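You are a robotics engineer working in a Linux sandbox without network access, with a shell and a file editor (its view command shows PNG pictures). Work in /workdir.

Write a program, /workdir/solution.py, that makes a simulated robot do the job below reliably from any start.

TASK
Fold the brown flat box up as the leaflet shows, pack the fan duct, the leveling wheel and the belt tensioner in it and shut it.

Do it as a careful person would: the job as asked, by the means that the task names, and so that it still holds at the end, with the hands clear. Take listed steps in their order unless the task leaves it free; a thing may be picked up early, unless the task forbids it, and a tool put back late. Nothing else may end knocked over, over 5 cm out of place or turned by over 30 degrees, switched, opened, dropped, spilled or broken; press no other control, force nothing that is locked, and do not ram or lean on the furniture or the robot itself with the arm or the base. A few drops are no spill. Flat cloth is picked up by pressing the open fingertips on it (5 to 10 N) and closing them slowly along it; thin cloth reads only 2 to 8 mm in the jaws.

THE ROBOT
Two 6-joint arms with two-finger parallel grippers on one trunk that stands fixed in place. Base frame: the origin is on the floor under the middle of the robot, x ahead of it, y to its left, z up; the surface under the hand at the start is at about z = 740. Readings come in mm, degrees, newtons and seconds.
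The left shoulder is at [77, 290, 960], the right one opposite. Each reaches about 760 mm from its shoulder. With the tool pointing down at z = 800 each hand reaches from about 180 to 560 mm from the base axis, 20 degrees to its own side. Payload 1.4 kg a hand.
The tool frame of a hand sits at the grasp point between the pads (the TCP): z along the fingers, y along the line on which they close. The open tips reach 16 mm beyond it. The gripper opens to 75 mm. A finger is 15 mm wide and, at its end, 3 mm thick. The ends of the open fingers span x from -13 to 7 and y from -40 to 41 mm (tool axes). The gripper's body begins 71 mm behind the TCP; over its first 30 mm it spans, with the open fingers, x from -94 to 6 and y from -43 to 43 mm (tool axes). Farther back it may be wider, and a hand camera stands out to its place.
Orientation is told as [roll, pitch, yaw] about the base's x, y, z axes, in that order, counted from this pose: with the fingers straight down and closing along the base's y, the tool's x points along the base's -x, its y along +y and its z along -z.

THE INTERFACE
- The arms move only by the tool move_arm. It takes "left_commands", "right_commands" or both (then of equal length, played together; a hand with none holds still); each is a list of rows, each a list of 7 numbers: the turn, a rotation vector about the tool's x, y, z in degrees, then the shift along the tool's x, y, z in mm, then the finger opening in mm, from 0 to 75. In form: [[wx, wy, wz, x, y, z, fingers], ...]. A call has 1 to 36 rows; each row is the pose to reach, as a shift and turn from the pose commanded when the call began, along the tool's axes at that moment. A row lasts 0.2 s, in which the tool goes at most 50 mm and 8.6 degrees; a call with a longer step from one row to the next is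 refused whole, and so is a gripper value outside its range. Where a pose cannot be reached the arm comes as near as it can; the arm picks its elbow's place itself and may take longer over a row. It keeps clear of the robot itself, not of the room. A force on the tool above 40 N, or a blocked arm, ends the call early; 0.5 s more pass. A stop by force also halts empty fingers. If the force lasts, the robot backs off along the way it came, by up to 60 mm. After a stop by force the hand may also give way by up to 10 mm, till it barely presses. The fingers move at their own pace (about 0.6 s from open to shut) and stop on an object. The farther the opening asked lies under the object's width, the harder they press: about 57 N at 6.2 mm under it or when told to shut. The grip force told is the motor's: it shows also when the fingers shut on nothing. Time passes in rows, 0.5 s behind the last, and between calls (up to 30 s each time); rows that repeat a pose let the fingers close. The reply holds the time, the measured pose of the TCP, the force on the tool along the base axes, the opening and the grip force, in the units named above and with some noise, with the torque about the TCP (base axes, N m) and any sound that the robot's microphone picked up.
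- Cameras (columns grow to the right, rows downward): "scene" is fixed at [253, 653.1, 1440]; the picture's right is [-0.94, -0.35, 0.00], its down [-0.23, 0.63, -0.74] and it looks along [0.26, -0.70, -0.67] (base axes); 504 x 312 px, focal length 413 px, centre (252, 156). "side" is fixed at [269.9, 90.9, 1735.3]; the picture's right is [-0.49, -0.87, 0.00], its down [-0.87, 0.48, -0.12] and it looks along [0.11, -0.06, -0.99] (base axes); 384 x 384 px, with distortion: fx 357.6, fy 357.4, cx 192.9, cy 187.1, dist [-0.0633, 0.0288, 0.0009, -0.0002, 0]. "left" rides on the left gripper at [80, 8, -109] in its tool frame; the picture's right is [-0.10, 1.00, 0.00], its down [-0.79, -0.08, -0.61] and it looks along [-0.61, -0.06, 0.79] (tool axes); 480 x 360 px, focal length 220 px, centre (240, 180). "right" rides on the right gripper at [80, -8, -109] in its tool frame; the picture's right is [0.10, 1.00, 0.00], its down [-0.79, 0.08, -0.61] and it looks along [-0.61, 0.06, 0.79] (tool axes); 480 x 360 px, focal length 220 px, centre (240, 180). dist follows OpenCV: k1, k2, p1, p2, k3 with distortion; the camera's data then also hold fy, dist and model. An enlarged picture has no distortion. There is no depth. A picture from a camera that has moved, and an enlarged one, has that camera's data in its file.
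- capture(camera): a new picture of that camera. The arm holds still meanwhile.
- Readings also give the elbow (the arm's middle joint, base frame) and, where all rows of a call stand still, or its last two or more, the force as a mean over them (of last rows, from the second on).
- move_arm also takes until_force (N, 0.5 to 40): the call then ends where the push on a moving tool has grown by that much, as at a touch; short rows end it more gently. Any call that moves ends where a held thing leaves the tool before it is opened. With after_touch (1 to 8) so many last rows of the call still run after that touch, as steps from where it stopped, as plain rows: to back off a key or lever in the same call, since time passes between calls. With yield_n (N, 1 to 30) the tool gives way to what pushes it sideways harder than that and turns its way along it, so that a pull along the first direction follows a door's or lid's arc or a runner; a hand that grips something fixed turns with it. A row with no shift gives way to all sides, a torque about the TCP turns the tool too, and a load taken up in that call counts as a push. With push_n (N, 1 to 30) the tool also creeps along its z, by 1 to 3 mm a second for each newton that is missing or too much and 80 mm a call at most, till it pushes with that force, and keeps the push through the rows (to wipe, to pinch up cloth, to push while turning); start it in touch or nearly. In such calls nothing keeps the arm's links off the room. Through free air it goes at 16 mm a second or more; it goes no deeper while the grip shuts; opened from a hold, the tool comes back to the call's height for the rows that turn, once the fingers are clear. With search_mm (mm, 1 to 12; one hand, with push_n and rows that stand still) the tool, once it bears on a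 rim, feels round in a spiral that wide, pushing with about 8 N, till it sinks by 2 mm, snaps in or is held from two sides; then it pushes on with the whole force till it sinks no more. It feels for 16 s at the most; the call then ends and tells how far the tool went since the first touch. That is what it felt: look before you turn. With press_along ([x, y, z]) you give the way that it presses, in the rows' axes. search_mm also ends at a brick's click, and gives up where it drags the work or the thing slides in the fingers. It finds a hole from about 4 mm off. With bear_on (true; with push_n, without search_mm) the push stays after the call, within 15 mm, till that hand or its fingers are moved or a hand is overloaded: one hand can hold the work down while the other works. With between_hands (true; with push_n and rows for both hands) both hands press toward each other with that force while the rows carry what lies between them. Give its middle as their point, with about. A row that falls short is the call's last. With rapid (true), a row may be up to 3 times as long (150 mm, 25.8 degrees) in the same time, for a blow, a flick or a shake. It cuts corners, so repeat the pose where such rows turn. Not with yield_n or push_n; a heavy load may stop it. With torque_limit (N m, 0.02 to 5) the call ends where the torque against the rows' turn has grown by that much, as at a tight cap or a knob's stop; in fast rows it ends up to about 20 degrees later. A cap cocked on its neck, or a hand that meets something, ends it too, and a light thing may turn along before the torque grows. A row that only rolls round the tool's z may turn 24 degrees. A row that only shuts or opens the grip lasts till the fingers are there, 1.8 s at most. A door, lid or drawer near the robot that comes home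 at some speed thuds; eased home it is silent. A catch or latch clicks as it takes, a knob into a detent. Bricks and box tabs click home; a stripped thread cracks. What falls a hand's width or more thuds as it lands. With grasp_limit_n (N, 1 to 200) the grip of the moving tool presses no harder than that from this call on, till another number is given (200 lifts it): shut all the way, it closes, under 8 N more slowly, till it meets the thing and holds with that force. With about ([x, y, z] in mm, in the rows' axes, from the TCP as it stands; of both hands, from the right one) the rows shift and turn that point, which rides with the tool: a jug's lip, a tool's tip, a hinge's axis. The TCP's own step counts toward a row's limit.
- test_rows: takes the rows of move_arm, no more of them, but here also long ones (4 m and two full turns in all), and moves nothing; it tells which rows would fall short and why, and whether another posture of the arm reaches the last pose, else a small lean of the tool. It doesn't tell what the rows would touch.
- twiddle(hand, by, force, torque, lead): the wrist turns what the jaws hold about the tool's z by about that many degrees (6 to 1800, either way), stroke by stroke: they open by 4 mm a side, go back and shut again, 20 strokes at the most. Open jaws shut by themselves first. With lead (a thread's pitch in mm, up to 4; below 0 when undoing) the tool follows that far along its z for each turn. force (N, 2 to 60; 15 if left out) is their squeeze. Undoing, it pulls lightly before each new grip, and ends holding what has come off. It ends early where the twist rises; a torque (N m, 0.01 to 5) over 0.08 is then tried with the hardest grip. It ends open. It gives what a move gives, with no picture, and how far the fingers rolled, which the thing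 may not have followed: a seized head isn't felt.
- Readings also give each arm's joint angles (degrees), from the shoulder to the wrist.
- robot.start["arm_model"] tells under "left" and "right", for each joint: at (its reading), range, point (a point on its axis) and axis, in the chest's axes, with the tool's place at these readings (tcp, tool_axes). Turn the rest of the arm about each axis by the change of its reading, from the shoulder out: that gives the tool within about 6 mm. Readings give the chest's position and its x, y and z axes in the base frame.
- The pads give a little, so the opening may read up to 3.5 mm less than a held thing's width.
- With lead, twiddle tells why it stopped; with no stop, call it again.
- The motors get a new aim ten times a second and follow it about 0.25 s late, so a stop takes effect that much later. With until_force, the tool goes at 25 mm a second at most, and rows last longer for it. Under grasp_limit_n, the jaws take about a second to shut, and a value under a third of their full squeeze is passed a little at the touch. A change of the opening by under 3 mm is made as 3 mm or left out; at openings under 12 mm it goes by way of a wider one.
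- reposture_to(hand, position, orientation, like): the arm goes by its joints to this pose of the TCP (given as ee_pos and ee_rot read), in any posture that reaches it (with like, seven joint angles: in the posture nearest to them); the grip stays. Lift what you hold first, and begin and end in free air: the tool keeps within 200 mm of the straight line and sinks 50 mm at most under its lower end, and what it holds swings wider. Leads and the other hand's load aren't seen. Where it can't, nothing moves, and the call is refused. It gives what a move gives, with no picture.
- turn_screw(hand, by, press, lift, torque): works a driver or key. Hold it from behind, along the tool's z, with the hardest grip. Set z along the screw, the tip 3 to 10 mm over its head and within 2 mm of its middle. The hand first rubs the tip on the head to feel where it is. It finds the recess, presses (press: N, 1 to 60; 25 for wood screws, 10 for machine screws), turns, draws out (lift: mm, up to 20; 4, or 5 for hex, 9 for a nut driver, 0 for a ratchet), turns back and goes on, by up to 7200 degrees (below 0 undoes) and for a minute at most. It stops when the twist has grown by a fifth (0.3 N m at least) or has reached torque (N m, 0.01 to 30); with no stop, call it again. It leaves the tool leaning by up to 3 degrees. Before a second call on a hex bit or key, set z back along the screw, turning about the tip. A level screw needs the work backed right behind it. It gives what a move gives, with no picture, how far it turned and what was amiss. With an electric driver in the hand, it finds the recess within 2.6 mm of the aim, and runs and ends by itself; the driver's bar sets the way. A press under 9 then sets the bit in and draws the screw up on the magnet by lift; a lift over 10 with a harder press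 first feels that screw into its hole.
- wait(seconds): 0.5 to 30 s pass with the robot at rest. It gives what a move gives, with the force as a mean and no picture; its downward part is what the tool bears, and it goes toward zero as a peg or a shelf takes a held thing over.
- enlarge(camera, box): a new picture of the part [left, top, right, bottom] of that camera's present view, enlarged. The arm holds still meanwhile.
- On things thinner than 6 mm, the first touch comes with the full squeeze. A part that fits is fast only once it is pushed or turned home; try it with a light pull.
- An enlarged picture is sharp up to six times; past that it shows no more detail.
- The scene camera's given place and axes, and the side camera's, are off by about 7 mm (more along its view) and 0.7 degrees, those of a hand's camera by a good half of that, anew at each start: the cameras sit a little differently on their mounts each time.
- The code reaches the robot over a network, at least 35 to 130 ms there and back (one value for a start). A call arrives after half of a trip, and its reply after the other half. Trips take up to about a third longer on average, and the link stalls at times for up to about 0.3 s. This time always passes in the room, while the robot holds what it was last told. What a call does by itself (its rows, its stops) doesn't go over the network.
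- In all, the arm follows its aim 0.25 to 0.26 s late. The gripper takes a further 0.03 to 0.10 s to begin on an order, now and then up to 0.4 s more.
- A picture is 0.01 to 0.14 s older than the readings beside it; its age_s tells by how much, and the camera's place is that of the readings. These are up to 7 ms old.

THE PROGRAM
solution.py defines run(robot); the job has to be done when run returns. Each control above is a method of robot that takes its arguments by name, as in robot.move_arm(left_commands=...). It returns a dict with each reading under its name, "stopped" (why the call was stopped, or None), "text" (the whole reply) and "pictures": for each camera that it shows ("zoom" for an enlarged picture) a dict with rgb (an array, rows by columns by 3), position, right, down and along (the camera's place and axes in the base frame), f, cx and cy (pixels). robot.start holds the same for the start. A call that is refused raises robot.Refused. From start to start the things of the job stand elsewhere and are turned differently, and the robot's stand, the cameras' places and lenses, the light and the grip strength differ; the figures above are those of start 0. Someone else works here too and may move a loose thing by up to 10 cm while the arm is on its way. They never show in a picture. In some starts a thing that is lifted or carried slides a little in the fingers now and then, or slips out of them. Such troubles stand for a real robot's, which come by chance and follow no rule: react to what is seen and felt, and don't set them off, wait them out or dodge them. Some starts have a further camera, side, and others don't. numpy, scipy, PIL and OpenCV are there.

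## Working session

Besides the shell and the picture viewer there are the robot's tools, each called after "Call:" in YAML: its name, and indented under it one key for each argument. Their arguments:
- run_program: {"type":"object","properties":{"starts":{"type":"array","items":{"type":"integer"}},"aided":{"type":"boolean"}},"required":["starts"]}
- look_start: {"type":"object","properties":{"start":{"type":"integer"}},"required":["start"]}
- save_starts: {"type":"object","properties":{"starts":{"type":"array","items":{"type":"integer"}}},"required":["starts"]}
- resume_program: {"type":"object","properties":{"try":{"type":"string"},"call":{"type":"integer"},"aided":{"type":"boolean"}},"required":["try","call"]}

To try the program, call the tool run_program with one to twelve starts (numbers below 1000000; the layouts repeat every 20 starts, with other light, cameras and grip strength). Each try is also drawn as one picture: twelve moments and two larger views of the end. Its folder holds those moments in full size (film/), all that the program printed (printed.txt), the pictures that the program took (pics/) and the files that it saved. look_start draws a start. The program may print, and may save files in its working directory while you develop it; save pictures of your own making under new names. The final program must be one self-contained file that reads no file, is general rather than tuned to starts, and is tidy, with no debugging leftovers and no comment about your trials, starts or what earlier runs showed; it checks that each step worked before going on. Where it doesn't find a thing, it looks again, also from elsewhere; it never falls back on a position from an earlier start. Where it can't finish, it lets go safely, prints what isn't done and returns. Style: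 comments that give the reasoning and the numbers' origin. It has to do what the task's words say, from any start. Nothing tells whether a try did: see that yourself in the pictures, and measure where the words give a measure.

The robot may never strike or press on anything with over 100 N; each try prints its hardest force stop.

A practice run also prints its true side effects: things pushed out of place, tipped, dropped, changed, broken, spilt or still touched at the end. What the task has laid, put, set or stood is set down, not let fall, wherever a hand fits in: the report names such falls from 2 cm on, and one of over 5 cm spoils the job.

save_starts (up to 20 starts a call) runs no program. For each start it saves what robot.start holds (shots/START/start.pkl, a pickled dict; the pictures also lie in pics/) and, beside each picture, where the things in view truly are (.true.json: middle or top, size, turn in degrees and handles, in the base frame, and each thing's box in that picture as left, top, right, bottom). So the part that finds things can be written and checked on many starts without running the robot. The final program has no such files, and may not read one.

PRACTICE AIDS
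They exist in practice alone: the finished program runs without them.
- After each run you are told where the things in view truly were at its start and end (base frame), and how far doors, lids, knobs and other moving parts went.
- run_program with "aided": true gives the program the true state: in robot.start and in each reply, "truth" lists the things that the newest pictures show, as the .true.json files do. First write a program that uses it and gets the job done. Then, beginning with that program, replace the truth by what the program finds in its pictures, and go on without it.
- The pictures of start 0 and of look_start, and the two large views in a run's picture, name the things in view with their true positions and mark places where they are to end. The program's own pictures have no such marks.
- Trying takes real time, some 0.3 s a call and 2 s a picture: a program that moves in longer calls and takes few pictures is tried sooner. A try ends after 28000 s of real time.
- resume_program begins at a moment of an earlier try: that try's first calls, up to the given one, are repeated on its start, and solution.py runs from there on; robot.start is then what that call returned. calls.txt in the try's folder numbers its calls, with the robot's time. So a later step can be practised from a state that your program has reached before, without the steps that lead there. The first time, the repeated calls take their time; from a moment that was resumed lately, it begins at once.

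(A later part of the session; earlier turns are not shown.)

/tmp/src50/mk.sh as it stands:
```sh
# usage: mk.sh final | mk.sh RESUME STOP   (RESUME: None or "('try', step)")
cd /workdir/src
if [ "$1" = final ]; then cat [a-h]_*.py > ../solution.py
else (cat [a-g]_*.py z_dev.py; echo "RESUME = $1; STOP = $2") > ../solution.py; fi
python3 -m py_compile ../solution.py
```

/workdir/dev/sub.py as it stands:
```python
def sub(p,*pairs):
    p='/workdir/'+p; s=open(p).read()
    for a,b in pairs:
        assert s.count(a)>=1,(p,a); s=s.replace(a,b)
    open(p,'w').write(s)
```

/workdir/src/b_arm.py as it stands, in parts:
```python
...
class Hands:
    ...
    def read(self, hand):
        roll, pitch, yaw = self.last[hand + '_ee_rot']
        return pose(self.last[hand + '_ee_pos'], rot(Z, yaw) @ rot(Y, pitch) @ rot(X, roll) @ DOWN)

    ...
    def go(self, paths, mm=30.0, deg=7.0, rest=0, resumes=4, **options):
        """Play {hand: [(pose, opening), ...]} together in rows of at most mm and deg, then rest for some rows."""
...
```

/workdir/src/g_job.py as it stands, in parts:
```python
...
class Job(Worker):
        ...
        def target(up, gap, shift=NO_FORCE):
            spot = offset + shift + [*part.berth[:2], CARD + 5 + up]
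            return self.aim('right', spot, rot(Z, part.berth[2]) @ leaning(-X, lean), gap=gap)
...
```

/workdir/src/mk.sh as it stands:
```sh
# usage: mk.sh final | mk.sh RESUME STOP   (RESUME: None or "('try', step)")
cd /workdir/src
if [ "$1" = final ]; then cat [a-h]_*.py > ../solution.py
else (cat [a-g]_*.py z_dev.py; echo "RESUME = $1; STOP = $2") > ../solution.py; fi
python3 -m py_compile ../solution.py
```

```bash
cd /workdir; cat src/g_job.py
```

```text
# ---------------------------------------------------------------- the job
# Creases spring back: a fold keeps a third of its angle if that is small, and 0.6 of it if it is large and held
# for some seconds. So each is bent far beyond its mark. A crease yields at about 1.7 N mm for each mm of its
# length; that gives the moments below.

HOLD = 24.0     # N with which one hand keeps the blank from sliding while the other pushes on an edge
LOCKED = {'front wall': 89, 'wall top': 85, 'inner wall': 94,
          'left side': 89, 'right side': 89, 'left front ear': 90, 'right front ear': 90}


class Job(Worker):
    """The steps of the leaflet. Coordinates are in the box frame."""
    seatings = 0            # how often the front wall's top has been pressed since it was rolled over
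    laid = None             # the part that was last set down in the box
    foothold = -59.5        # the fingers guide the flap in if they stand on the front wall between x = -64 and -55.5

    def outcomes(self, name, angles, *also):
        """Note the angles that a crease may be left at, and the creases that may change a little with it."""
        self.cases = [{name: a, **{other: self.angles()[other] for other in also}} for a in angles]

    # ---- sides

    def by_edge(self, hand):
        """The rows that lift a flat side by pressing on its edge: approach, way in, arc and way out."""
        s = SIDE[hand]

        def finger(y, z, force=NO_FORCE):
            return self.aim(hand, [0, s * y, z], leaning(s * Y, 12), np.multiply(force, [1, s, 1]), 50, s)

        def way_in():
            return (self.landing(lambda z, n=0: finger(138, z, -n * Z), 4, -1),
                    [finger(124, -1, [0, -4, -4]), finger(120, -1, [0, -12, -4])])

        def arc(a, share=1.0):
            (c, n), lift, press = cos_sin(a), 1 + min(0.12 * a, 2), 12 * share
            return finger(-86 + 206 * c, 1 + 206 * n, [0, -press * c - lift * n, -press * n + lift * c])
        return finger, way_in, arc

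    def from_under(self, hand):
        """Like by_edge, for a side that is bent up: the shut fingers bear on its outer face, near its crease."""
        s, name, R = SIDE[hand], hand + ' side', leaning(SIDE[hand] * Y, 42)

        def finger(y, z):
            return self.aim(hand, [0, s * y, z], R)

        def way_in():
            return [finger(138, z) for z in (30, 30, 26, 22, 18, 14, 10, SCOOP)], [arc(0)]

        def arc(a, share=1.0):
            bent, hinge = self.angles()[name], inv(folded({OTHER[hand] + ' side': a})[OTHER[hand] + ' side'])
            tip = apply(panel_frame(name, {name: bent + 4}), [np.interp(bent, [45, 70], [22, 12]), 0, -4])
            force = share * np.array([0, -s * np.interp(bent, [20, 50, 75], [3, 5, 10]), min(a / 6, 2.5)])
            return self.aim(hand, apply(hinge, [*tip[:2], max(tip[2], SCOOP)]), R, hinge[:3, :3] @ force)
        return finger, way_in, arc

    def start_side(self, other):
        """Give a side crease a first bend, so that a finger gets under its edge.

        No finger gets under flat card. So this side is held down, and the other hand lifts the opposite one:
        the whole blank hinges up on the held side's crease.
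        """
        hand, name = OTHER[other], other + ' side'
        holder = self.holder(other, [0, SIDE[other] * 96], SIDE[other] * Y, 25, 0)
        finger, way_in, arc = (self.from_under if self.started(hand) else self.by_edge)(hand)
        self.approach(**{other: lambda: holder(70), hand: lambda: finger(140, 70)})
        self.outcomes(name, (19, 0), hand + ' side', other + ' lid wing')
        down, inward = way_in()
        self.go({other: self.landing(holder, HOLD), hand: down})
        self.go({other: [holder(CARD, HOLD), holder(CARD, HOLD, 4 * SIDE[hand] * Y)], hand: inward}, mm=12)
        self.go({hand: [arc(a) for a in np.linspace(0, 54, 10)]}, mm=12)
        self.wait(3)
        self.go({hand: [arc(a) for a in (40, 30, 20)] + [arc(12, 0.25), finger(140, 55)]}, mm=25)
        self.go({other: [holder(8), holder(70)], hand: [finger(140, 70)]})
        self.look(slack=12)

    def started(self, which):
        """At 13 degrees a side's edge is 10 mm over the table."""
        return self.angles()[which + ' side'] > 13

    def side_up(self, hand):
        """Slip the shut fingers under a side, and push it up and far over while the bottom is held."""
        s, other, name = SIDE[hand], OTHER[hand], hand + ' side'
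        holder = self.holder(other, [0, -s * 15], -s * Y, 25, 0)

        def finger(y, z):
            return self.aim(hand, [0, s * y, z], leaning(s * Y, 33))

        def arc(a):
            R = leaning(s * Y, np.interp(a, [45, 80, 105, 140], [33, 14, 12, 30]))
            moment = np.clip((a - first) / 14, 0, 1) * np.interp(a, [35, 60, 75, 90], [150, 210, 210, 175])
            return bearing(name, {name: a}, name, 43.5, np.interp(a, [100, 135], [27, 31]), R, moment)
        if not self.started(hand):
            return self.start_side(hand)
        self.approach(**{other: lambda: holder(70), hand: lambda: finger(140, 70)})
        first = self.angles()[name]
        self.outcomes(name, (80, 55, 25, 5), hand + ' front ear', hand + ' back ear')
        self.go({other: self.landing(holder, HOLD) + [holder(CARD, HOLD, 3 * s * Y)],
                 hand: [finger(138, z) for z in (30, 30, 26, 22, 18, 14, 10, SCOOP)]
                 + [finger(y, SCOOP) for y in (132, 123, 114)]})
        trim = self.steer(hand, [[arc(a) for a in (min(first + 8, 35), 40, 55, 65, 75)]], 0.8 * Z, mm=10)
        self.steer(hand, [[arc(a) for a in leg] for leg in ((90, 105, 118), (133, 148), (156,))],
                   0.4 * Y + 0.8 * Z, trim, mm=10)
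        self.wait(3.5)
        self.go({hand: [finger(70, 30), finger(90, 40), finger(115, 45), finger(115, 70)],
                 other: [holder(CARD, HOLD)]}, mm=25)
        self.go({other: [holder(8), holder(70)]})
        self.look(slack=5)

    # ---- ears

    def ear_in(self, which, end):
        """Sweep an ear round with the side of the shut fingers: the left hand at the back, the right at the front."""
        name, hand = f'{which} {end} ear', 'left' if end == 'back' else 'right'
        if end == 'back':
            holder = self.holder('right', [-48, 15], -X, 32, -90)
        else:
            holder = self.holder('left', [25, 25], X, 25, -90)
        fingers = np.array([[x, y * (2.3 + 0.17 * d), -d] for d in np.linspace(0, 26, 5)
                            for x in (7, -5 - 1.1 * d) for y in (1, -1)])       # the corners of their last 26 mm

        def arc(a, off=0.0):
            angles = {**self.angles(), name: a}
            inward = panel_frame(name, angles)[:3, 2]
            # The fingers lean off the ear and bear on it low down, lest they tip the soft side over with it.
            # At the left front ear they lean less at first, for the stand is near.
            lean = np.interp(a, [0, 70], [6 if name == 'left front ear' else 14, 14])
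            toward = (X * (10 if end == 'back' else -22) - lean * inward) * [1, 1, 0]
            R = leaning(toward, np.linalg.norm(toward), 0 if end == 'back' else SIDE[which] * np.clip(a, 0, 75))
            point, force = bending(name, angles, name, 34, CARD / 2 + off, 0 if off else 55 * np.clip(a / 30, 0, 1))
            corners = fingers @ R.T
            foremost = np.average(corners, axis=0, weights=np.exp(corners @ inward / 2))
            return point - [*foremost[:2], 10], R, force

        def above(a, off):
            tip, R, _ = arc(a, off)
            return self.aim(hand, [*tip[:2], 75], R)
        first = np.clip(self.angles()[name] - 10, 0, 40)
        # A front ear is to rest at about 72 degrees: then it presses on the front wall, clear of the inner wall.
        peak = (148 if end == 'back' else 134) + 10 * (first > 30)
        self.approach(**{OTHER[hand]: lambda: holder(70), hand: lambda: above(first, 23)})
        self.outcomes(name, (0.55 * peak, 45, 5), which + ' side')
        self.go({OTHER[hand]: self.landing(holder, 14), hand: [above(first, 23), self.aim(hand, *arc(first, 13))]})
        legs = np.linspace(first, 60, 4), (80, 95, peak - 28), (peak - 14, peak)
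        self.steer(hand, [[arc(a) for a in leg] for leg in legs], 0.6, mm=14)
        self.wait(3)
        away = [self.aim(hand, *arc(peak - 12, 10)), above(peak - 12, 10)]
        if end == 'back':       # from there the hand's own fingers would hide the ear
            away.append(self.aim(hand, [135, SIDE[which] * 45, 90], leaning(X, 10)))
        self.go({hand: away, OTHER[hand]: [holder(CARD, 14), holder(8), holder(70)]}, mm=25)
        self.look(slack=3)

    # ---- front

    def front_bend(self):
        """The angle of the double crease between the front wall and the inner wall."""
        return self.angles()['wall top'] + self.angles()['inner wall']

    def front_edge(self):
        return apply(panel_frame('inner wall', self.angles()), [42, 0, -CARD / 2])

    def front_cases(self, *outcomes):
        """The cases for these angles of the three front creases; the sides and the ears may change a little."""
        now = {name: self.angles()[name] for name in LOCKED}
        return [{**now, 'front wall': a, 'wall top': b, 'inner wall': c} for a, b, c in outcomes]

    def start_front(self):
        """Press on the inner wall's edge and lift it by friction, so that a finger gets under it afterwards."""
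        holder = self.holder('left', [25, 25], X, 25, -90)

        def edge(x, z, push=0.0, lift=0.0):
            return np.array([x, 0, z]), leaning(-X, 3, -90), [push, 0, lift], 50, -1

        def finger(*values):
            return self.aim('right', *edge(*values))
        self.approach(left=lambda: holder(70), right=lambda: finger(-170, 70))
        self.cases = [{'front wall': a / 8, 'wall top': a, 'inner wall': a / 4} for a in (20, 0, 45)]
        self.go({'left': self.landing(holder, HOLD),
                 'right': self.landing(lambda z, n=0: finger(-169, z, 0, -n), 4, -1)})
        self.go({'left': [holder(CARD, HOLD), holder(CARD, HOLD, -5 * X)],
                 'right': [finger(-158, -1, 4, -4), finger(-154, -1, 14, -4)]}, mm=12)
        # The edge's own way round the double crease. Pressed with 15 N, that yields when the edge is 38 mm high;
        # any higher, the fingertip slips off. It gives way all at once, so the press grows by small steps.
        trim = self.steer('right', [[edge(x, z, 14, -1) for x, z in ((-155, 3), (-155, 9), (-152, 17), (-148, 25))]],
                          0.6, mm=6)
        for x, z in [(-143, 32), (-138, 36)] + [(-130, 38)] * 6:
            if self.tip('right', -1)[0] < -128:
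                trim = self.steer('right', [[edge(x, z, 13, -1)]], 0.4, trim, mm=4)
        self.wait(2.5)
        self.go({'right': [finger(-145, 52), finger(-170, 58), finger(-170, 70)],
                 'left': [holder(CARD, HOLD), holder(8), holder(70)]}, mm=25)
        self.look(slack=5)

    def front_up(self):
        """Pinch the inner wall by its faces, and pull the front wall up by it."""
        holder = self.holder('left', [0, 25], X, 25, -90)

        def outer(x, z, push=0.0):
            return self.aim('right', [x, 0, z], leaning(-X, 33, -90), [push, 0, push / 2], 40, -1)

        def grip(a, slope, r=20):
            """The front wall at the angle a, and the fingers along the inner wall, which has this slope."""
            tip = apply(panel_frame('inner wall', {'front wall': a, 'wall top': slope - a}), [r, 0, 0])
            return tip_at(tip, leaning(-X, 90 - slope, -90))

        def pinching(a, slope, moment=0.0, gap=0.0, r=20, thrust=0.0):
            force = bending('front wall', {'front wall': a}, 'wall top', 0, 0, moment)[1]
            force -= thrust * panel_frame('front wall', {'front wall': a})[:3, 0]
            return self.at('right', grip(a, slope, r), gap, force)
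        if self.front_edge()[2] < 10.5:
            return self.start_front()
        self.approach(left=lambda: holder(70), right=lambda: outer(self.front_edge()[0] - 15, 70))
        x, _, z = self.front_edge()
        z, first = max(z - 15, SCOOP), self.angles()['front wall']
        self.cases = self.front_cases((46, 24, 4), (25, 30, 4), (3, 40, 4), (3, 20, 4))
        self.go({'left': self.landing(holder, HOLD) + [holder(CARD, HOLD, -3 * X)],
                 'right': [outer(x - 15, z + up) for up in (23, 23, 19, 15, 11, 7, 3, 0)]
                 + [outer(x - 15 + ahead, z) for ahead in (8, 16, 24)] + [outer(x + 14, z + 2, 2)]})
        first = max(first, 8)       # the front wall gives elastically
        self.go({'right': [pinching(first, 57, 60, 14), pinching(first, 57, 60)]}, mm=6, rest=3)
        if self.front_bend() < 20:
            # It is still too stiff to be rolled later. The thrust along the front wall makes the lower crease
            # of the two give way, as it must for the inner wall to clear the ears.
            self.go({'right': [pinching(15, slope, -60, thrust=12) for slope in (57, 92)]}, mm=6, deg=4)
            self.wait(2)
        # The inner wall stays 8 degrees ahead of the front wall, so the double crease keeps its bend for later.
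        # They go as far as the arm reaches, which is less where the tray keeps the box far off.
        steepest = next((slope for slope in range(93, 75, -2) if self.reaches('right', grip(slope - 8, slope))), 75)
        arc = ((20, 78, 130), (40, 90, 220), (60, 93, 300), (steepest - 8, 93, 380))
        self.go({'right': [pinching(a, min(slope, steepest), moment) for a, slope, moment in arc if a > first]},
                mm=8, deg=4)
        self.wait(4)
        rest = 0.6 * (steepest - 8)
        self.go({'right': [pinching(rest + 15, steepest - 3), pinching(rest, rest + 28),
                           pinching(rest, rest + 28, gap=36), pinching(rest, rest + 28, gap=36, r=65)],
                 'left': [holder(CARD, HOLD)] * 3 + [holder(8)]}, mm=12)
        self.go({'left': [holder(70)], 'right': [outer(-150, 100)]})
        self.look(slack=5)

    def front_raised(self):
        return self.angles()['front wall'] > 30

    def front_over(self):
        """Push the front wall upright, roll the inner wall over the ears, and pinch the two together."""
        holder = self.holder('left', [25, 25], X, 25, -90)

        def finger(x, z, lean, gap=0.0, press=0.0, y=0.0):
            return self.aim('right', [x, y, z], leaning(-X, lean, -90), -press * Z, gap, 1)

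        def rising(a):
            load = np.clip((a - first) / 14, 0, 1)
            angles = {'front wall': a, 'wall top': max(bent - 18, 0) + 8 * load, 'inner wall': 8 * load}
            R = leaning(-X, np.interp(a, [30, 70], [33, 20]), -90)
            return *bearing('front wall', angles, 'inner wall', 42, reach, R, 230 * load), 20 + 38 * load, 1

        def rolling(wall, a, gap, lean):
            """The inner finger rolls the inner wall by a degrees, while the outer one stays behind the front wall."""
            P = panel_frame('inner wall', {'front wall': wall, 'wall top': a / 2, 'inner wall': a / 2})
< truncated lines 260-321 >
...      if self.angles()['front wall'] >= 82:
            self.seat_tabs()
            self.seatings += 1

    def front_locked(self):
        """The wall stands, and both tabs have clicked; or, unheard, it has stayed up through three seatings."""
        return self.angles()['front wall'] >= 82 and self.seatings >= (1 if self.hands.clicks >= 2 else 3)

    # ---- back wall and lid

    def back_wall_up(self, place):
        """Tip the box up by its front wall, over the back crease: the lid stays on the table and bends up on it."""
        grip = tip_at([-63.2, 0, 22], leaning(Y, 15, -90))
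        self.clear_away()
        self.take(grip)
        self.slide([self.cleared(place, BOX_ROOM)], BOX_ROOM)
        self.outcomes('back wall', (36, 15), 'lid')

        def tipped(a):
            hinge = pose([0, 0, -3 * min(a / 20, 1)]) @ inv(folded({'back wall': a})['back wall'])
            return self.at('left', hinge @ grip, 0)
        level = self.eyes.tool('left')
        try:
            self.go({'left': [tipped(a) for a in np.linspace(0, 84, 10)]}, mm=25, rest=1)
            self.wait(4)
        finally:        # whatever happens, the box is set down before it is let go
            reached = apart(level, self.eyes.tool('left'))[1]
            self.go({'left': [tipped(a) for a in np.linspace(reached, 0, 9)[1:]]}, mm=25, rest=1)
        self.release(slack=8)

    def pinch(self, hand, name, tip, toward, flip):
        """Rows for a hand that holds a panel by its faces, with its tips at a point of the blank, from a side."""
        side = unit([*toward, 0])
        grip = tip_at([*tip, CARD / 2], frame(-side, flip * np.cross(Z, side)))

        def row(angles={}, back=0.0, gap=0.0):
            return self.at(hand, folded({**self.angles(), **angles})[name] @ backed(grip, back), gap)
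        return row

    def twist(self, hand, pinch, peak, rest, seconds):
        """Bend a pinched panel to the peak angles, hold it, ease it back to about where it will rest, and let go."""
        def ramp(a, b, count):
            return [pinch({name: a[name] + (b[name] - a[name]) * (k + 1) / count for name in b}) for k in range(count)]
        self.go({hand: ramp(self.angles(), peak, 10)}, rest=1)
        self.wait(seconds)
        self.go({hand: ramp(peak, rest, 4) + [pinch(rest, gap=28)] * 2 + [pinch(rest, 60, 28)]}, mm=25)

    def wing_in(self, which, place):
        """The left hand turns the box so that the right one can roll a wing over, from the lid's free end."""
        s, name = SIDE[which], which + ' lid wing'
        pinch = self.pinch('right', name, (198, s * 102), (0.966, s * 0.26), -s)
        if self.held is None:
            self.clear_away()
        self.carry(self.cleared(place, BOX_ROOM), BOX_ROOM)
        self.go({'left': [self.at('left', self.held, 0, -6 * Z)]}, rest=1)        # so the box lies flat
        self.approach(right=lambda: pinch(back=55, gap=45))
        self.outcomes(name, (90, 55, 10), 'back wall', 'lid', 'lid flap')
        self.go({'right': [pinch(gap=45), pinch()]}, mm=25, rest=2)
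        self.twist('right', pinch, {name: 165, 'back wall': 41}, {name: 92, 'back wall': 39}, 5)
        # From there the wing is seen edge-on. Nearer the lid's middle, its edge shows against the table.
        self.go({'right': [(pose(self.eyes.box()[:3, 1] * -35 * s) @ self.hands.command['right'][0], 60)]})
        self.look(['right'], slack=6)

    def flap_in(self):
        """Fold the flap to about 62 degrees. Short of square, it presses on the front wall and holds the lid shut."""
        holder = self.holder('right', [-15, 10], [-1, 0.3, 0], 28, -90)
        pinch = self.pinch('left', 'lid flap', (248, 0), (1, 0), 1)
        self.approach(left=lambda: pinch(back=55, gap=45))
        self.approach(right=lambda: holder(70))
        self.outcomes('lid flap', (62, 30, 0), 'back wall', 'lid')
        self.go({'right': self.landing(holder, 16)})
        self.go({'left': [pinch(gap=45), pinch()]}, mm=25, rest=2)
        self.twist('left', pinch, {'back wall': 16, 'lid': 0, 'lid flap': 116},
                   {'back wall': 33, 'lid': 0, 'lid flap': 62}, 3)
        self.go({'right': [holder(8), holder(70)]})
        self.look(slack=4)

    # ---- packing

    def packed(self, name):
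        """Whether a part was set down on the bottom, and lies out of the way of the wings and the flap."""
        low, high = np.percentile(apply(inv(self.eyes.box()) @ self.places[name], PARTS[name].shape), (0, 100), axis=0)
        return self.laid == name and low[0] > -50 and high[0] < 68 and low[1] > -74 and high[1] < 74

    def grasp(self, name):
        """The fingertips' place, the yaw and the lean with which the right hand takes a part across its width.

        The hand leans alike at the berth, so the part stays level. 15 degrees keep it off the lid, and at 38 its
        camera nears the table. Between them it leans just enough to reach.
        """
        part, place = PARTS[name], self.places[name]
        tip = apply(place, [*part.grip, 5])
        heading = np.degrees(np.arctan2(*(tip - self.hands.arm['right'].shoulder)[1::-1]))
        yaw = heading if name == 'leveling wheel' else heading + (yaw_of(place) - heading + 90) % 180 - 90
        ends = pose(tip, rot(Z, yaw)), self.eyes.box() @ pose([*part.berth[:2], 35], rot(Z, part.berth[2]))
        for lean in range(15, 39):
            if all(self.reaches('right', tip_at(np.zeros(3), leaning(-X, lean)), T) for T in ends):
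                break
        return tip, yaw, lean

    def hover(self, name):
        """Bring the right hand before a part, till it shows whole and where it was last seen."""
        for _ in range(5):
            tip, yaw, lean = self.grasp(name)
            grasp = tip_at(tip, rot(Z, yaw) @ leaning(-X, lean))
            self.travel(right=self.at('right', backed(grasp, 70), 75, box=np.eye(4)))
            last, found = self.places[name], part_in(self.eyes, self.eyes.snap('right')[0], name)
            if not found:
                self.find_part(name)
                continue
            self.places[name], whole = found
            turned = 0 if name == 'leveling wheel' else abs((yaw_of(inv(last) @ found[0]) + 90) % 180 - 90)
            if whole and apart(last, found[0])[0] < 15 and turned < 10:
                return
        raise Snag(f'the {name} does not show clearly')

    def pack(self, name):
        """Take a part, from the tray or from where it has slipped to, and set it down in its berth."""
        def source(up, gap, back=0.0):
            grasp = tip_at(tip + up * Z, rot(Z, yaw) @ leaning(-X, lean))
            return self.at('right', backed(grasp, back), gap, box=np.eye(4))

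        def target(up, gap, shift=NO_FORCE):
            spot = offset + shift + [*part.berth[:2], CARD + 5 + up]
            return self.aim('right', spot, rot(Z, part.berth[2]) @ leaning(-X, lean), gap=gap)
        part = PARTS[name]
        self.park('left')
        self.hover(name)
        self.laid, (tip, yaw, lean) = None, self.grasp(name)
        offset = rot(Z, yaw_of(self.places[name]) - yaw + part.berth[2]) @ [*part.grip, 0]
        # A part travels low, and rises over the 46 mm wall only 130 mm before its berth. It may hang 14 mm low.
        way = apply(inv(self.eyes.box()), tip) * [1, 1, 0] - [*part.berth[:2], 0]
        far = np.linalg.norm(way) > 170
        gap = 75 if far else np.ptp(part.shape, axis=0)[1] + 16        # by the walls there is no room for more
        self.go({'right': [source(0, gap, back) for back in (50, 30, 20, 13, 8, 4, 0)]}, mm=20, rest=1)
        self.go({'right': [source(0, 0)]}, rest=3, grasp_limit_n=30)
        self.go({'right': [source(28 if far else 64, 0)]}, mm=15)
        try:
            if self.hands.gap('right') > 12:
                self.go({'right': [target(64, 0, 130 * unit(way) if far else way), target(64, 0)]}, mm=25, rest=1)
            if self.hands.gap('right') < 12:
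                raise Snag(f'the {name} is not in the fingers')
            self.look()
            for _ in range(3):
                self.go({'right': [target(up, 0) for up in (56, 18, 12, 8, 5, 2, 0)]}, mm=12, rest=1)
                if self.tip('right')[2] < 25:       # the tips are 12 mm high, and 31 if it stands on a neighbour
                    break
                offset += 6 * unit([*part.berth[:2], 0])
        except Snag:
            if self.hands.gap('right') > 12:        # set it down where it is
                T = self.hands.read('right')
                self.go({'right': [(pose([*T[:2, 3], TABLE + TIP + 6], T[:3, :3]), 0)]}, mm=10, until_force=8)
            raise
        gap = self.hands.gap('right') + 12
        self.go({'right': [target(0, gap)] * 2 + [target(30, gap), target(85, 75)]}, mm=20, grasp_limit_n=200)
        self.laid = name if gap > 24 else None
        self.look(slack=6)
        self.find_part(name)

    # ---- shutting

    def lid_shut(self):
        angles = self.angles()
        return angles['back wall'] > 78 and angles['back wall'] + angles['lid'] > 172

    def shut(self):
        """The left hand brings the lid down, and the right fingers, standing on the front wall, guide its flap in."""
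        def heel(x, z, lean, press=0.0):
            """The right fingertips, by the corner on which they stand."""
            R = leaning(-X, lean, 180)
            return self.aim('right', [x, 0, z] + 5 * R[:, 0], R, -press * Z, 55)

        def corner(wall, lid, back=0.0, up=0.0, push=0.0):
            """The left fingers behind the lid's free end. They keep 50 mm aside, clear of the right hand's camera."""
            end = apply(panel_frame('lid', {'back wall': wall, 'lid': lid}), [123, -50, 0])
            return self.aim('left', end + [7 + back, 0, up - 22], leaning(X, 8, -90), -push * X)

        def face(wall, lid, push, lean=52, off=2):
            """The left fingertips on the lid's outer face, 100 mm from its crease."""
            P = panel_frame('lid', {'back wall': wall, 'lid': lid})
            R = leaning([*cos_sin(-30), 0], lean, np.interp(lean, [15, 42], [-90, -130]))
            return self.aim('left', apply(P, [100, -50, -off]), R, push * P[:3, 2])
        self.park('left')
        x = self.foothold - 4
        self.approach(right=lambda: heel(x, 85, 36))
        for attempt in range(3):
            self.go({'right': self.landing(lambda z, n=0: heel(x, z, 36, n), 16, 46)[2 * bool(attempt):]}, rest=1)
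            self.look(['right'], slack=2)
            miss = self.foothold - self.tip('right')[0]
            if abs(miss) < 2.2 or attempt == 2:
                break
            x += np.clip(0.8 * miss, -6, 6)
        wall, lid = self.angles()['back wall'], self.angles()['lid']
        if wall + lid < 100:
            self.approach(left=lambda: corner(wall, lid, 18, 60))
            way = [corner(wall + (75 - wall) * s, lid + max(12 - lid, 0) * s, push=2) for s in np.linspace(0.2, 1, 5)]
            way = [corner(wall, lid, 18), corner(wall, lid), *way,
                   face(85, max(lid, 20), 2, 15), face(90, max(lid, 30), 2, 27)]
        else:       # it has been down before
            self.approach(left=lambda: face(wall, lid, 0, 42, 50))
            way = [face(wall, lid, 0, 42)]
        self.cases = [{'back wall': a, 'lid': b, 'lid flap': c}
                      for a, b, c in ((88, 94, 86), (82, 72, 65), (80, 52, 62), (62, 35, 62), (48, 15, 62))]
        self.go({'left': way + [face(90, max(lid, 45), 2, 42), face(90, 64, 2)]}, mm=16)
        # The flap's edge now lies on the right fingers. As they stand up, they push it over the inside of the box.
        self.go({'right': [heel(x, 46, lean, 16) for lean in (31, 24, 17, 8, 0)]}, deg=3, rest=1)
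        for push in (7, 11, 16, 20):
            with suppress(Snag):        # the edge may come free with a jolt that stops the move
                self.go({'left': [face(90, 74, push - 3), face(90, 80, push)]}, mm=4, rest=2)
            # The left tip is 95 mm high while the edge sticks on the fingers, and 76 mm if it stands on the wall.
            height = self.tip('left')[2]
            if height < 69:
                break
            with suppress(Snag):
                self.go({'right': [heel(x, 46, lean, 16) for lean in (6, -3, 0)]}, deg=3)
        if height < 69:
            self.go({'left': [face(90, 82, 4)]}, mm=6)
        else:
            self.foothold += 2 * (height < 85)
            self.go({'left': [face(90, 64, 0), face(85, 45, 0, 42, 25)]}, mm=8)
        self.go({'right': [heel(x, 46, 8, 8), heel(x, 47, 12), heel(x - 10, 53, 18), heel(x - 45, 85, 30)]}, mm=10)
        if height < 69:
            for lid, push in ((88, 7), (92, 12)):
                self.go({'left': [face(90, lid, push)]}, mm=3, rest=2)
            self.wait(3)
            self.go({'left': [face(90, 92, 6)] + [face(90, lid, 0) for lid in (86, 76, 60)]}, mm=5)
        self.go({'left': [(pose([0, 0, 70]) @ self.hands.command['left'][0], 0)]})
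        # Only a view from the side tells how far down the lid has stayed.
        self.park('right')
        self.travel(left=self.aim('left', [0, 110, 140], leaning(Y, 0, -90), gap=75))
        self.wait(3)
        self.look(slack=4)

    # ---- all of it

    def steps(self):
        """Each step as (what, check, action, and where the box must lie for it)."""
        def over(name, angle):
            return lambda: self.angles()[name] > angle
        # The stand overhangs the table up to x = 168, and the blank's front edge must rise clear of it.
        flat = (352, 120, 0), FLAT_ROOM
        turned, last = ((368, 160, 84), FRONT_ROOM), ((370, 135, 108), BOX_ROOM)
        for h in HANDS[::-1]:
            yield f'start the {h} side', partial(self.started, h), partial(self.start_side, h), *flat
        for h in HANDS[::-1]:
            yield f'fold the {h} side up', over(h + ' side', 68), partial(self.side_up, h), *flat
        for end, least in (('back', 68), ('front', 61)):
            for h in HANDS[::-1]:
                yield f'fold the {h} {end} ear in', over(f'{h} {end} ear', least), partial(self.ear_in, h, end), *turned
        yield 'start the front wall', lambda: self.front_edge()[2] > 10.5, self.start_front, *turned
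        yield 'raise the front wall', self.front_raised, self.front_up, *turned
        yield 'lock the front wall', self.front_locked, self.lock_front, (356, 152, 84), WALL_ROOM
        self.eyes.lock(LOCKED)
        yield 'fold the back wall up', over('back wall', 27), partial(self.back_wall_up, (355, 140, 90))
        for h, place in zip(HANDS, ((420, 260, 242), (455, 250, 266))):
            yield f'fold the {h} wing in', over(h + ' lid wing', 82), partial(self.wing_in, h, place)
        yield 'fold the flap in', over('lid flap', 46), self.flap_in, *last
        for name in PARTS:
            yield f'pack the {name}', partial(self.packed, name), partial(self.pack, name), *last
        yield 'shut the lid', self.lid_shut, self.shut, *last
```

```bash
cd /workdir; python3 - <<'E'
exec(open('dev/sub.py').read())
sub('src/g_job.py',("""        gap = self.hands.gap('right') + 12
        self.go({'right': [target(0, gap)] * 2 + [target(30, gap), target(85, 75)]}, mm=20, grasp_limit_n=200)
        self.laid = name if gap > 24 else None
""","""        if self.hands.gap('right') > 12:            # else it has slipped out on the way down
            self.laid = name
        gap = self.hands.gap('right') + 12
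        self.go({'right': [target(0, gap)] * 2 + [target(30, gap), target(85, 75)]}, mm=20, grasp_limit_n=200)
"""))
E
echo "{'fan duct':[(-30,20)],'leveling wheel':[(0,-30)],'belt tensioner':[(-35,0)]}" > dev/drops.txt
cat src/z_dev.py | sed -n 1,139p; sh src/mk.sh "('075_start62', 15)" 18; grep "== " runs/075_start62/dev.txt
```

```text
# ================================================================ DEV ONLY
import pickle, sys, time, traceback
np.set_printoptions(precision=1, suppress=True, linewidth=250)
SHORT={'left side':'LS','right side':'RS','front wall':'FW','wall top':'WT','inner wall':'IW','back wall':'BW','lid':'LID','lid flap':'LF','left front ear':'LFE','right front ear':'RFE','left back ear':'LBE','right back ear':'RBE','left lid wing':'LW','right lid wing':'RW'}
DEV=open('dev.txt','w',buffering=1)
def dev(*a): DEV.write(' '.join(str(x) for x in a)+'\n')
_print=print
def print(*a):
    dev('PRINT',*a); _print(*a)
def slim(r): return {a:b for a,b in r.items() if a not in ('pictures','truth','text','arm_model')}
def i3(v): return '(%s)'%' '.join('%.0f'%x for x in v)
def caller():
    f=sys._getframe(2); out=[]
    while f:
        n=f.f_code.co_name
        if n=='achieve' or n=='run': break
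        if n not in ('go','wait','snap','call','<listcomp>','<lambda>','dev_look','dev_part'): out.append('%s:%d'%(n,f.f_lineno))
        f=f.f_back
    return '<'.join(out[:1]+out[1:][-1:])
class Spy:
    def __init__(s, robot, start):
        s.r, s.start, s.Refused = robot, start, robot.Refused
        s.n, s.log, s.angles, s.box, s.things, s.job, s.shown, s.tilt, s.looks = 0, [], {}, None, {}, None, {}, 0, []
        s.note(robot.start); s.last = robot.start; s.caps={}
    def note(s, r):
        s.fresh = []
        for t in r.get('truth') or []:
            s.things[t['name']] = t
            if 'now' in t and t['name'][15:] in SHORT: s.angles[t['name'][15:]] = t['now']; s.fresh.append(t['name'][15:])
            if t['name'] == 'brown flat box': s.box = on_table(*t['centre'][:2], t['yaw'] + 90); s.tilt = t['tilt']
    def changes(s):
        o=''
        if s.box is not None:
            b=np.r_[s.box[:2,3],yaw_of(s.box),s.tilt]
            if np.abs(b-s.shown.get('box',0)).max()>0.9: o+=' box%s'%i3(b); s.shown['box']=b
        for k in s.fresh:
            if abs(s.angles[k]-s.shown.get(k,0))>1.9: o+=' %s %.0f'%(SHORT[k],s.angles[k]); s.shown[k]=s.angles[k]
        for k in PARTS:
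            if k in s.things:
                t=s.things[k]; b=np.r_[t['centre'],t['yaw']+90,t['tilt']]
                if np.abs(b-s.shown.get(k,0)).max()>1.5: o+=' %s%s'%(k.split()[1],i3(b)); s.shown[k]=b
        return o
    def __getattr__(s, k):
        f = getattr(s.r, k)
        def call(**kw):
            who=caller(); r = f(**kw); s.n += 1; s.note(r); o=''
            if 'left_ee_pos' in r: s.last = r
            if k=='capture': s.caps[kw['camera']]=(s.n,{a:b for a,b in r['pictures'][kw['camera']].items() if a!='rgb'})
            else:
                j=s.job; keep=j.hands.last; j.hands.last=r
                for h in HANDS:
                    if h+'_commands' in kw or (k=='wait' and j.tip(h)[2]<140):
                        o+=' %s%s g%.0f F%s'%(h[0].upper(),i3(j.tip(h)),r[h+'_finger_gap'],i3(j.eyes.box()[:3,:3].T@r[h+'_force']))
                j.hands.last=keep
                for key in r:
                    if key=='heard' or 'out of reach' in key or (key=='stopped' and r[key]): o+=' !!%s: %s'%(key,str(r[key])[:150])
            c=s.changes()
            s.log.append(dict(n=s.n, call=k, kw=kw, who=who, last=slim(s.last), angles=dict(s.angles), box=s.box, state=s.job.eyes.state.copy()))
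            if k!='capture' or c: dev('%3d %3.0f'%(s.n,s.last['time_s']),who,o,'|'+c if c else '')
            return r
        return call
_look,_best,_part=Eyes.look,Eyes.best_fit,part_in
def dev_best(E,*a):
    f=_best(E,*a); E.fits.append(f); return f
def dev_look(E,hands,cases=({},),slack=1.0,stray=(132,48)):
    s=E.robot; E.fits=[]; t=time.process_time()
    rec=dict(hands=list(hands),cases=cases,slack=slack,stray=stray,state=E.state.copy(),spread=E.spread.copy(),locked=set(E.locked),mount=dict(E.mount),last=slim(E.hands.last))
    ok=_look(E,hands,cases,slack,stray)
    rec.update(caps={h:s.caps[h] for h in hands},angles=dict(s.angles),fresh=list(s.fresh),box=s.box,n=s.n,ok=ok,after=E.state.copy(),things={k:s.things.get(k) for k in PARTS}); s.looks.append(rec)
    o=' '.join('[sc %.0f n %.0f sh %.2f su %.0f]'%(f.score,f.found,f.share,f.surprise) for f in (E.fits[:1]+[max(E.fits[1:],key=lambda f:f.score)] if len(E.fits)>1 else E.fits))
    o+=' at%s'%i3(E.state[:3])
    if s.box is not None:
        d=inv(s.box)@E.box(); o+=' err%s'%i3(np.r_[d[:2,3],yaw_of(d)])
    for k,a in E.angles().items():
        if k in s.angles and abs(a-s.angles[k])>5 and k in s.fresh or k in cases[0]: o+=' %s %.0f/%.0f'%(SHORT[k],a,s.angles.get(k,np.nan))
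    dev('%3d     LOOK'%s.n,''.join(h[0] for h in hands),'' if ok else 'FAILED',o,'%.1fs'%(time.process_time()-t))
    return ok
def dev_part(E,p,name):
    r=_part(E,p,name); s=E.robot; t=s.things.get(name)
    if r:
        o=i3(np.r_[r[0][:3,3],yaw_of(r[0])])
        if t: o+=' true%s'%i3(np.r_[t['centre'],t['yaw']+90])
        if s.box is not None: o+=' inbox%s'%i3((inv(E.box())@r[0])[:3,3])
    dev('%3d     PART'%s.n,p.hand[0],name,o+' whole %d'%r[1] if r else None)
    return r
Eyes.look,Eyes.best_fit,part_in=dev_look,dev_best,dev_part
import os
DROPS=eval(open('/workdir/dev/drops.txt').read())
_go=Hands.go
def dev_go(H,paths,*a,**k):
    f=sys._getframe(1)
    if f.f_code.co_name=='pack' and k.get('rest')==1 and k.get('mm')==25 and DROPS.get(f.f_locals['name']):
        d=DROPS[f.f_locals['name']].pop(0); target=f.f_locals['target']; part=f.f_locals['part']
        _go(H,{'right':[paths['right'][0],target(64,0,np.array([d[0]-part.berth[0],d[1]-part.berth[1],0]))]},mm=25)
        T=H.command['right'][0]; dev('DROP at',d)
        _go(H,{'right':[(T,65)]*3+[(T,0)]*3})
        paths={'right':paths['right'][1:]}
    return _go(H,paths,*a,**k)
if any(DROPS.values()): Hands.go=dev_go
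def run(robot):
    ck=pickle.load(open('/workdir/runs/%s/ck_%s.pkl'%RESUME,'rb')) if RESUME else None
    start=ck['start'] if ck else robot.start
    if not ck: pickle.dump({k:v for k,v in start.items() if k!='text'},open('start.pkl','wb'))
    spy=Spy(robot,start); j=spy.job=Job(spy); H,E=j.hands,j.eyes
    def save(k):
        pickle.dump(dict(start={a:b for a,b in start.items() if a not in('text','truth')},spy={a:getattr(spy,a) for a in ('n','angles','box','things','shown','tilt')},x0=x0,
            H=dict(last=slim(H.last),command=H.command,clicks=H.clicks),latest={h:H.arm[h].latest for h in HANDS},
            E={a:getattr(E,a) for a in ('state','spread','locked','mount')},
            j={a:b for a,b in vars(j).items() if a not in ('hands','eyes','go','wait','angles')}),open('ck_%d.pkl'%k,'wb'))
    try:
        if ck:
            vars(spy).update(ck['spy']); x0=E.state[0]=ck['x0']
        else:
            j.survey(); x0=E.state[0]; dev('mount',{h:(inv(E.given_mount[h])@E.mount[h])[:3,3] for h in HANDS},'tray',len(j.tray))
        for k,step in enumerate(j.steps()):
            if ck and k<RESUME[1]: continue
            if ck and k==RESUME[1]:
                vars(H).update(ck['H']); vars(E).update(ck['E']); vars(j).update(ck['j'])
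                for h in HANDS: H.arm[h].latest=ck['latest'][h]
            save(k); dev('== %d %s (call %d)'%(k,step[0],spy.n))
            j.achieve(*step)
            if k==STOP: break
        else:
            print('The box is folded, packed and shut.')
    except (Trouble, Snag, robot.Refused) as trouble:
        print(f'Not done: {trouble}.')
        j.let_go()
    except Exception:
        print(traceback.format_exc())
    try:
        for hand in HANDS:
            with suppress(Snag, robot.Refused):
                j.park(hand)
        spy.wait(seconds=2)
    finally:
        dev('END',{SHORT[k]:round(v) for k,v in spy.angles.items()})
        pickle.dump(dict(log=spy.log,looks=spy.looks),open('log.pkl','wb'))
== 0 start the right side (call 8)
== 1 start the left side (call 32)
== 2 fold the right side up (call 43)
== 3 fold the left side up (call 56)
== 4 fold the right back ear in (call 69)
== 5 fold the left back ear in (call 88)
== 6 fold the right front ear in (call 99)
== 7 fold the left front ear in (call 110)
== 8 start the front wall (call 121)
== 9 raise the front wall (call 133)
== 10 lock the front wall (call 146)
== 11 fold the back wall up (call 193)
== 12 fold the left wing in (call 203)
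== 13 fold the right wing in (call 217)
== 14 fold the flap in (call 227)
== 15 pack the fan duct (call 244)
== 16 pack the leveling wheel (call 257)
== 17 pack the belt tensioner (call 271)
== 18 shut the lid (call 283)
```

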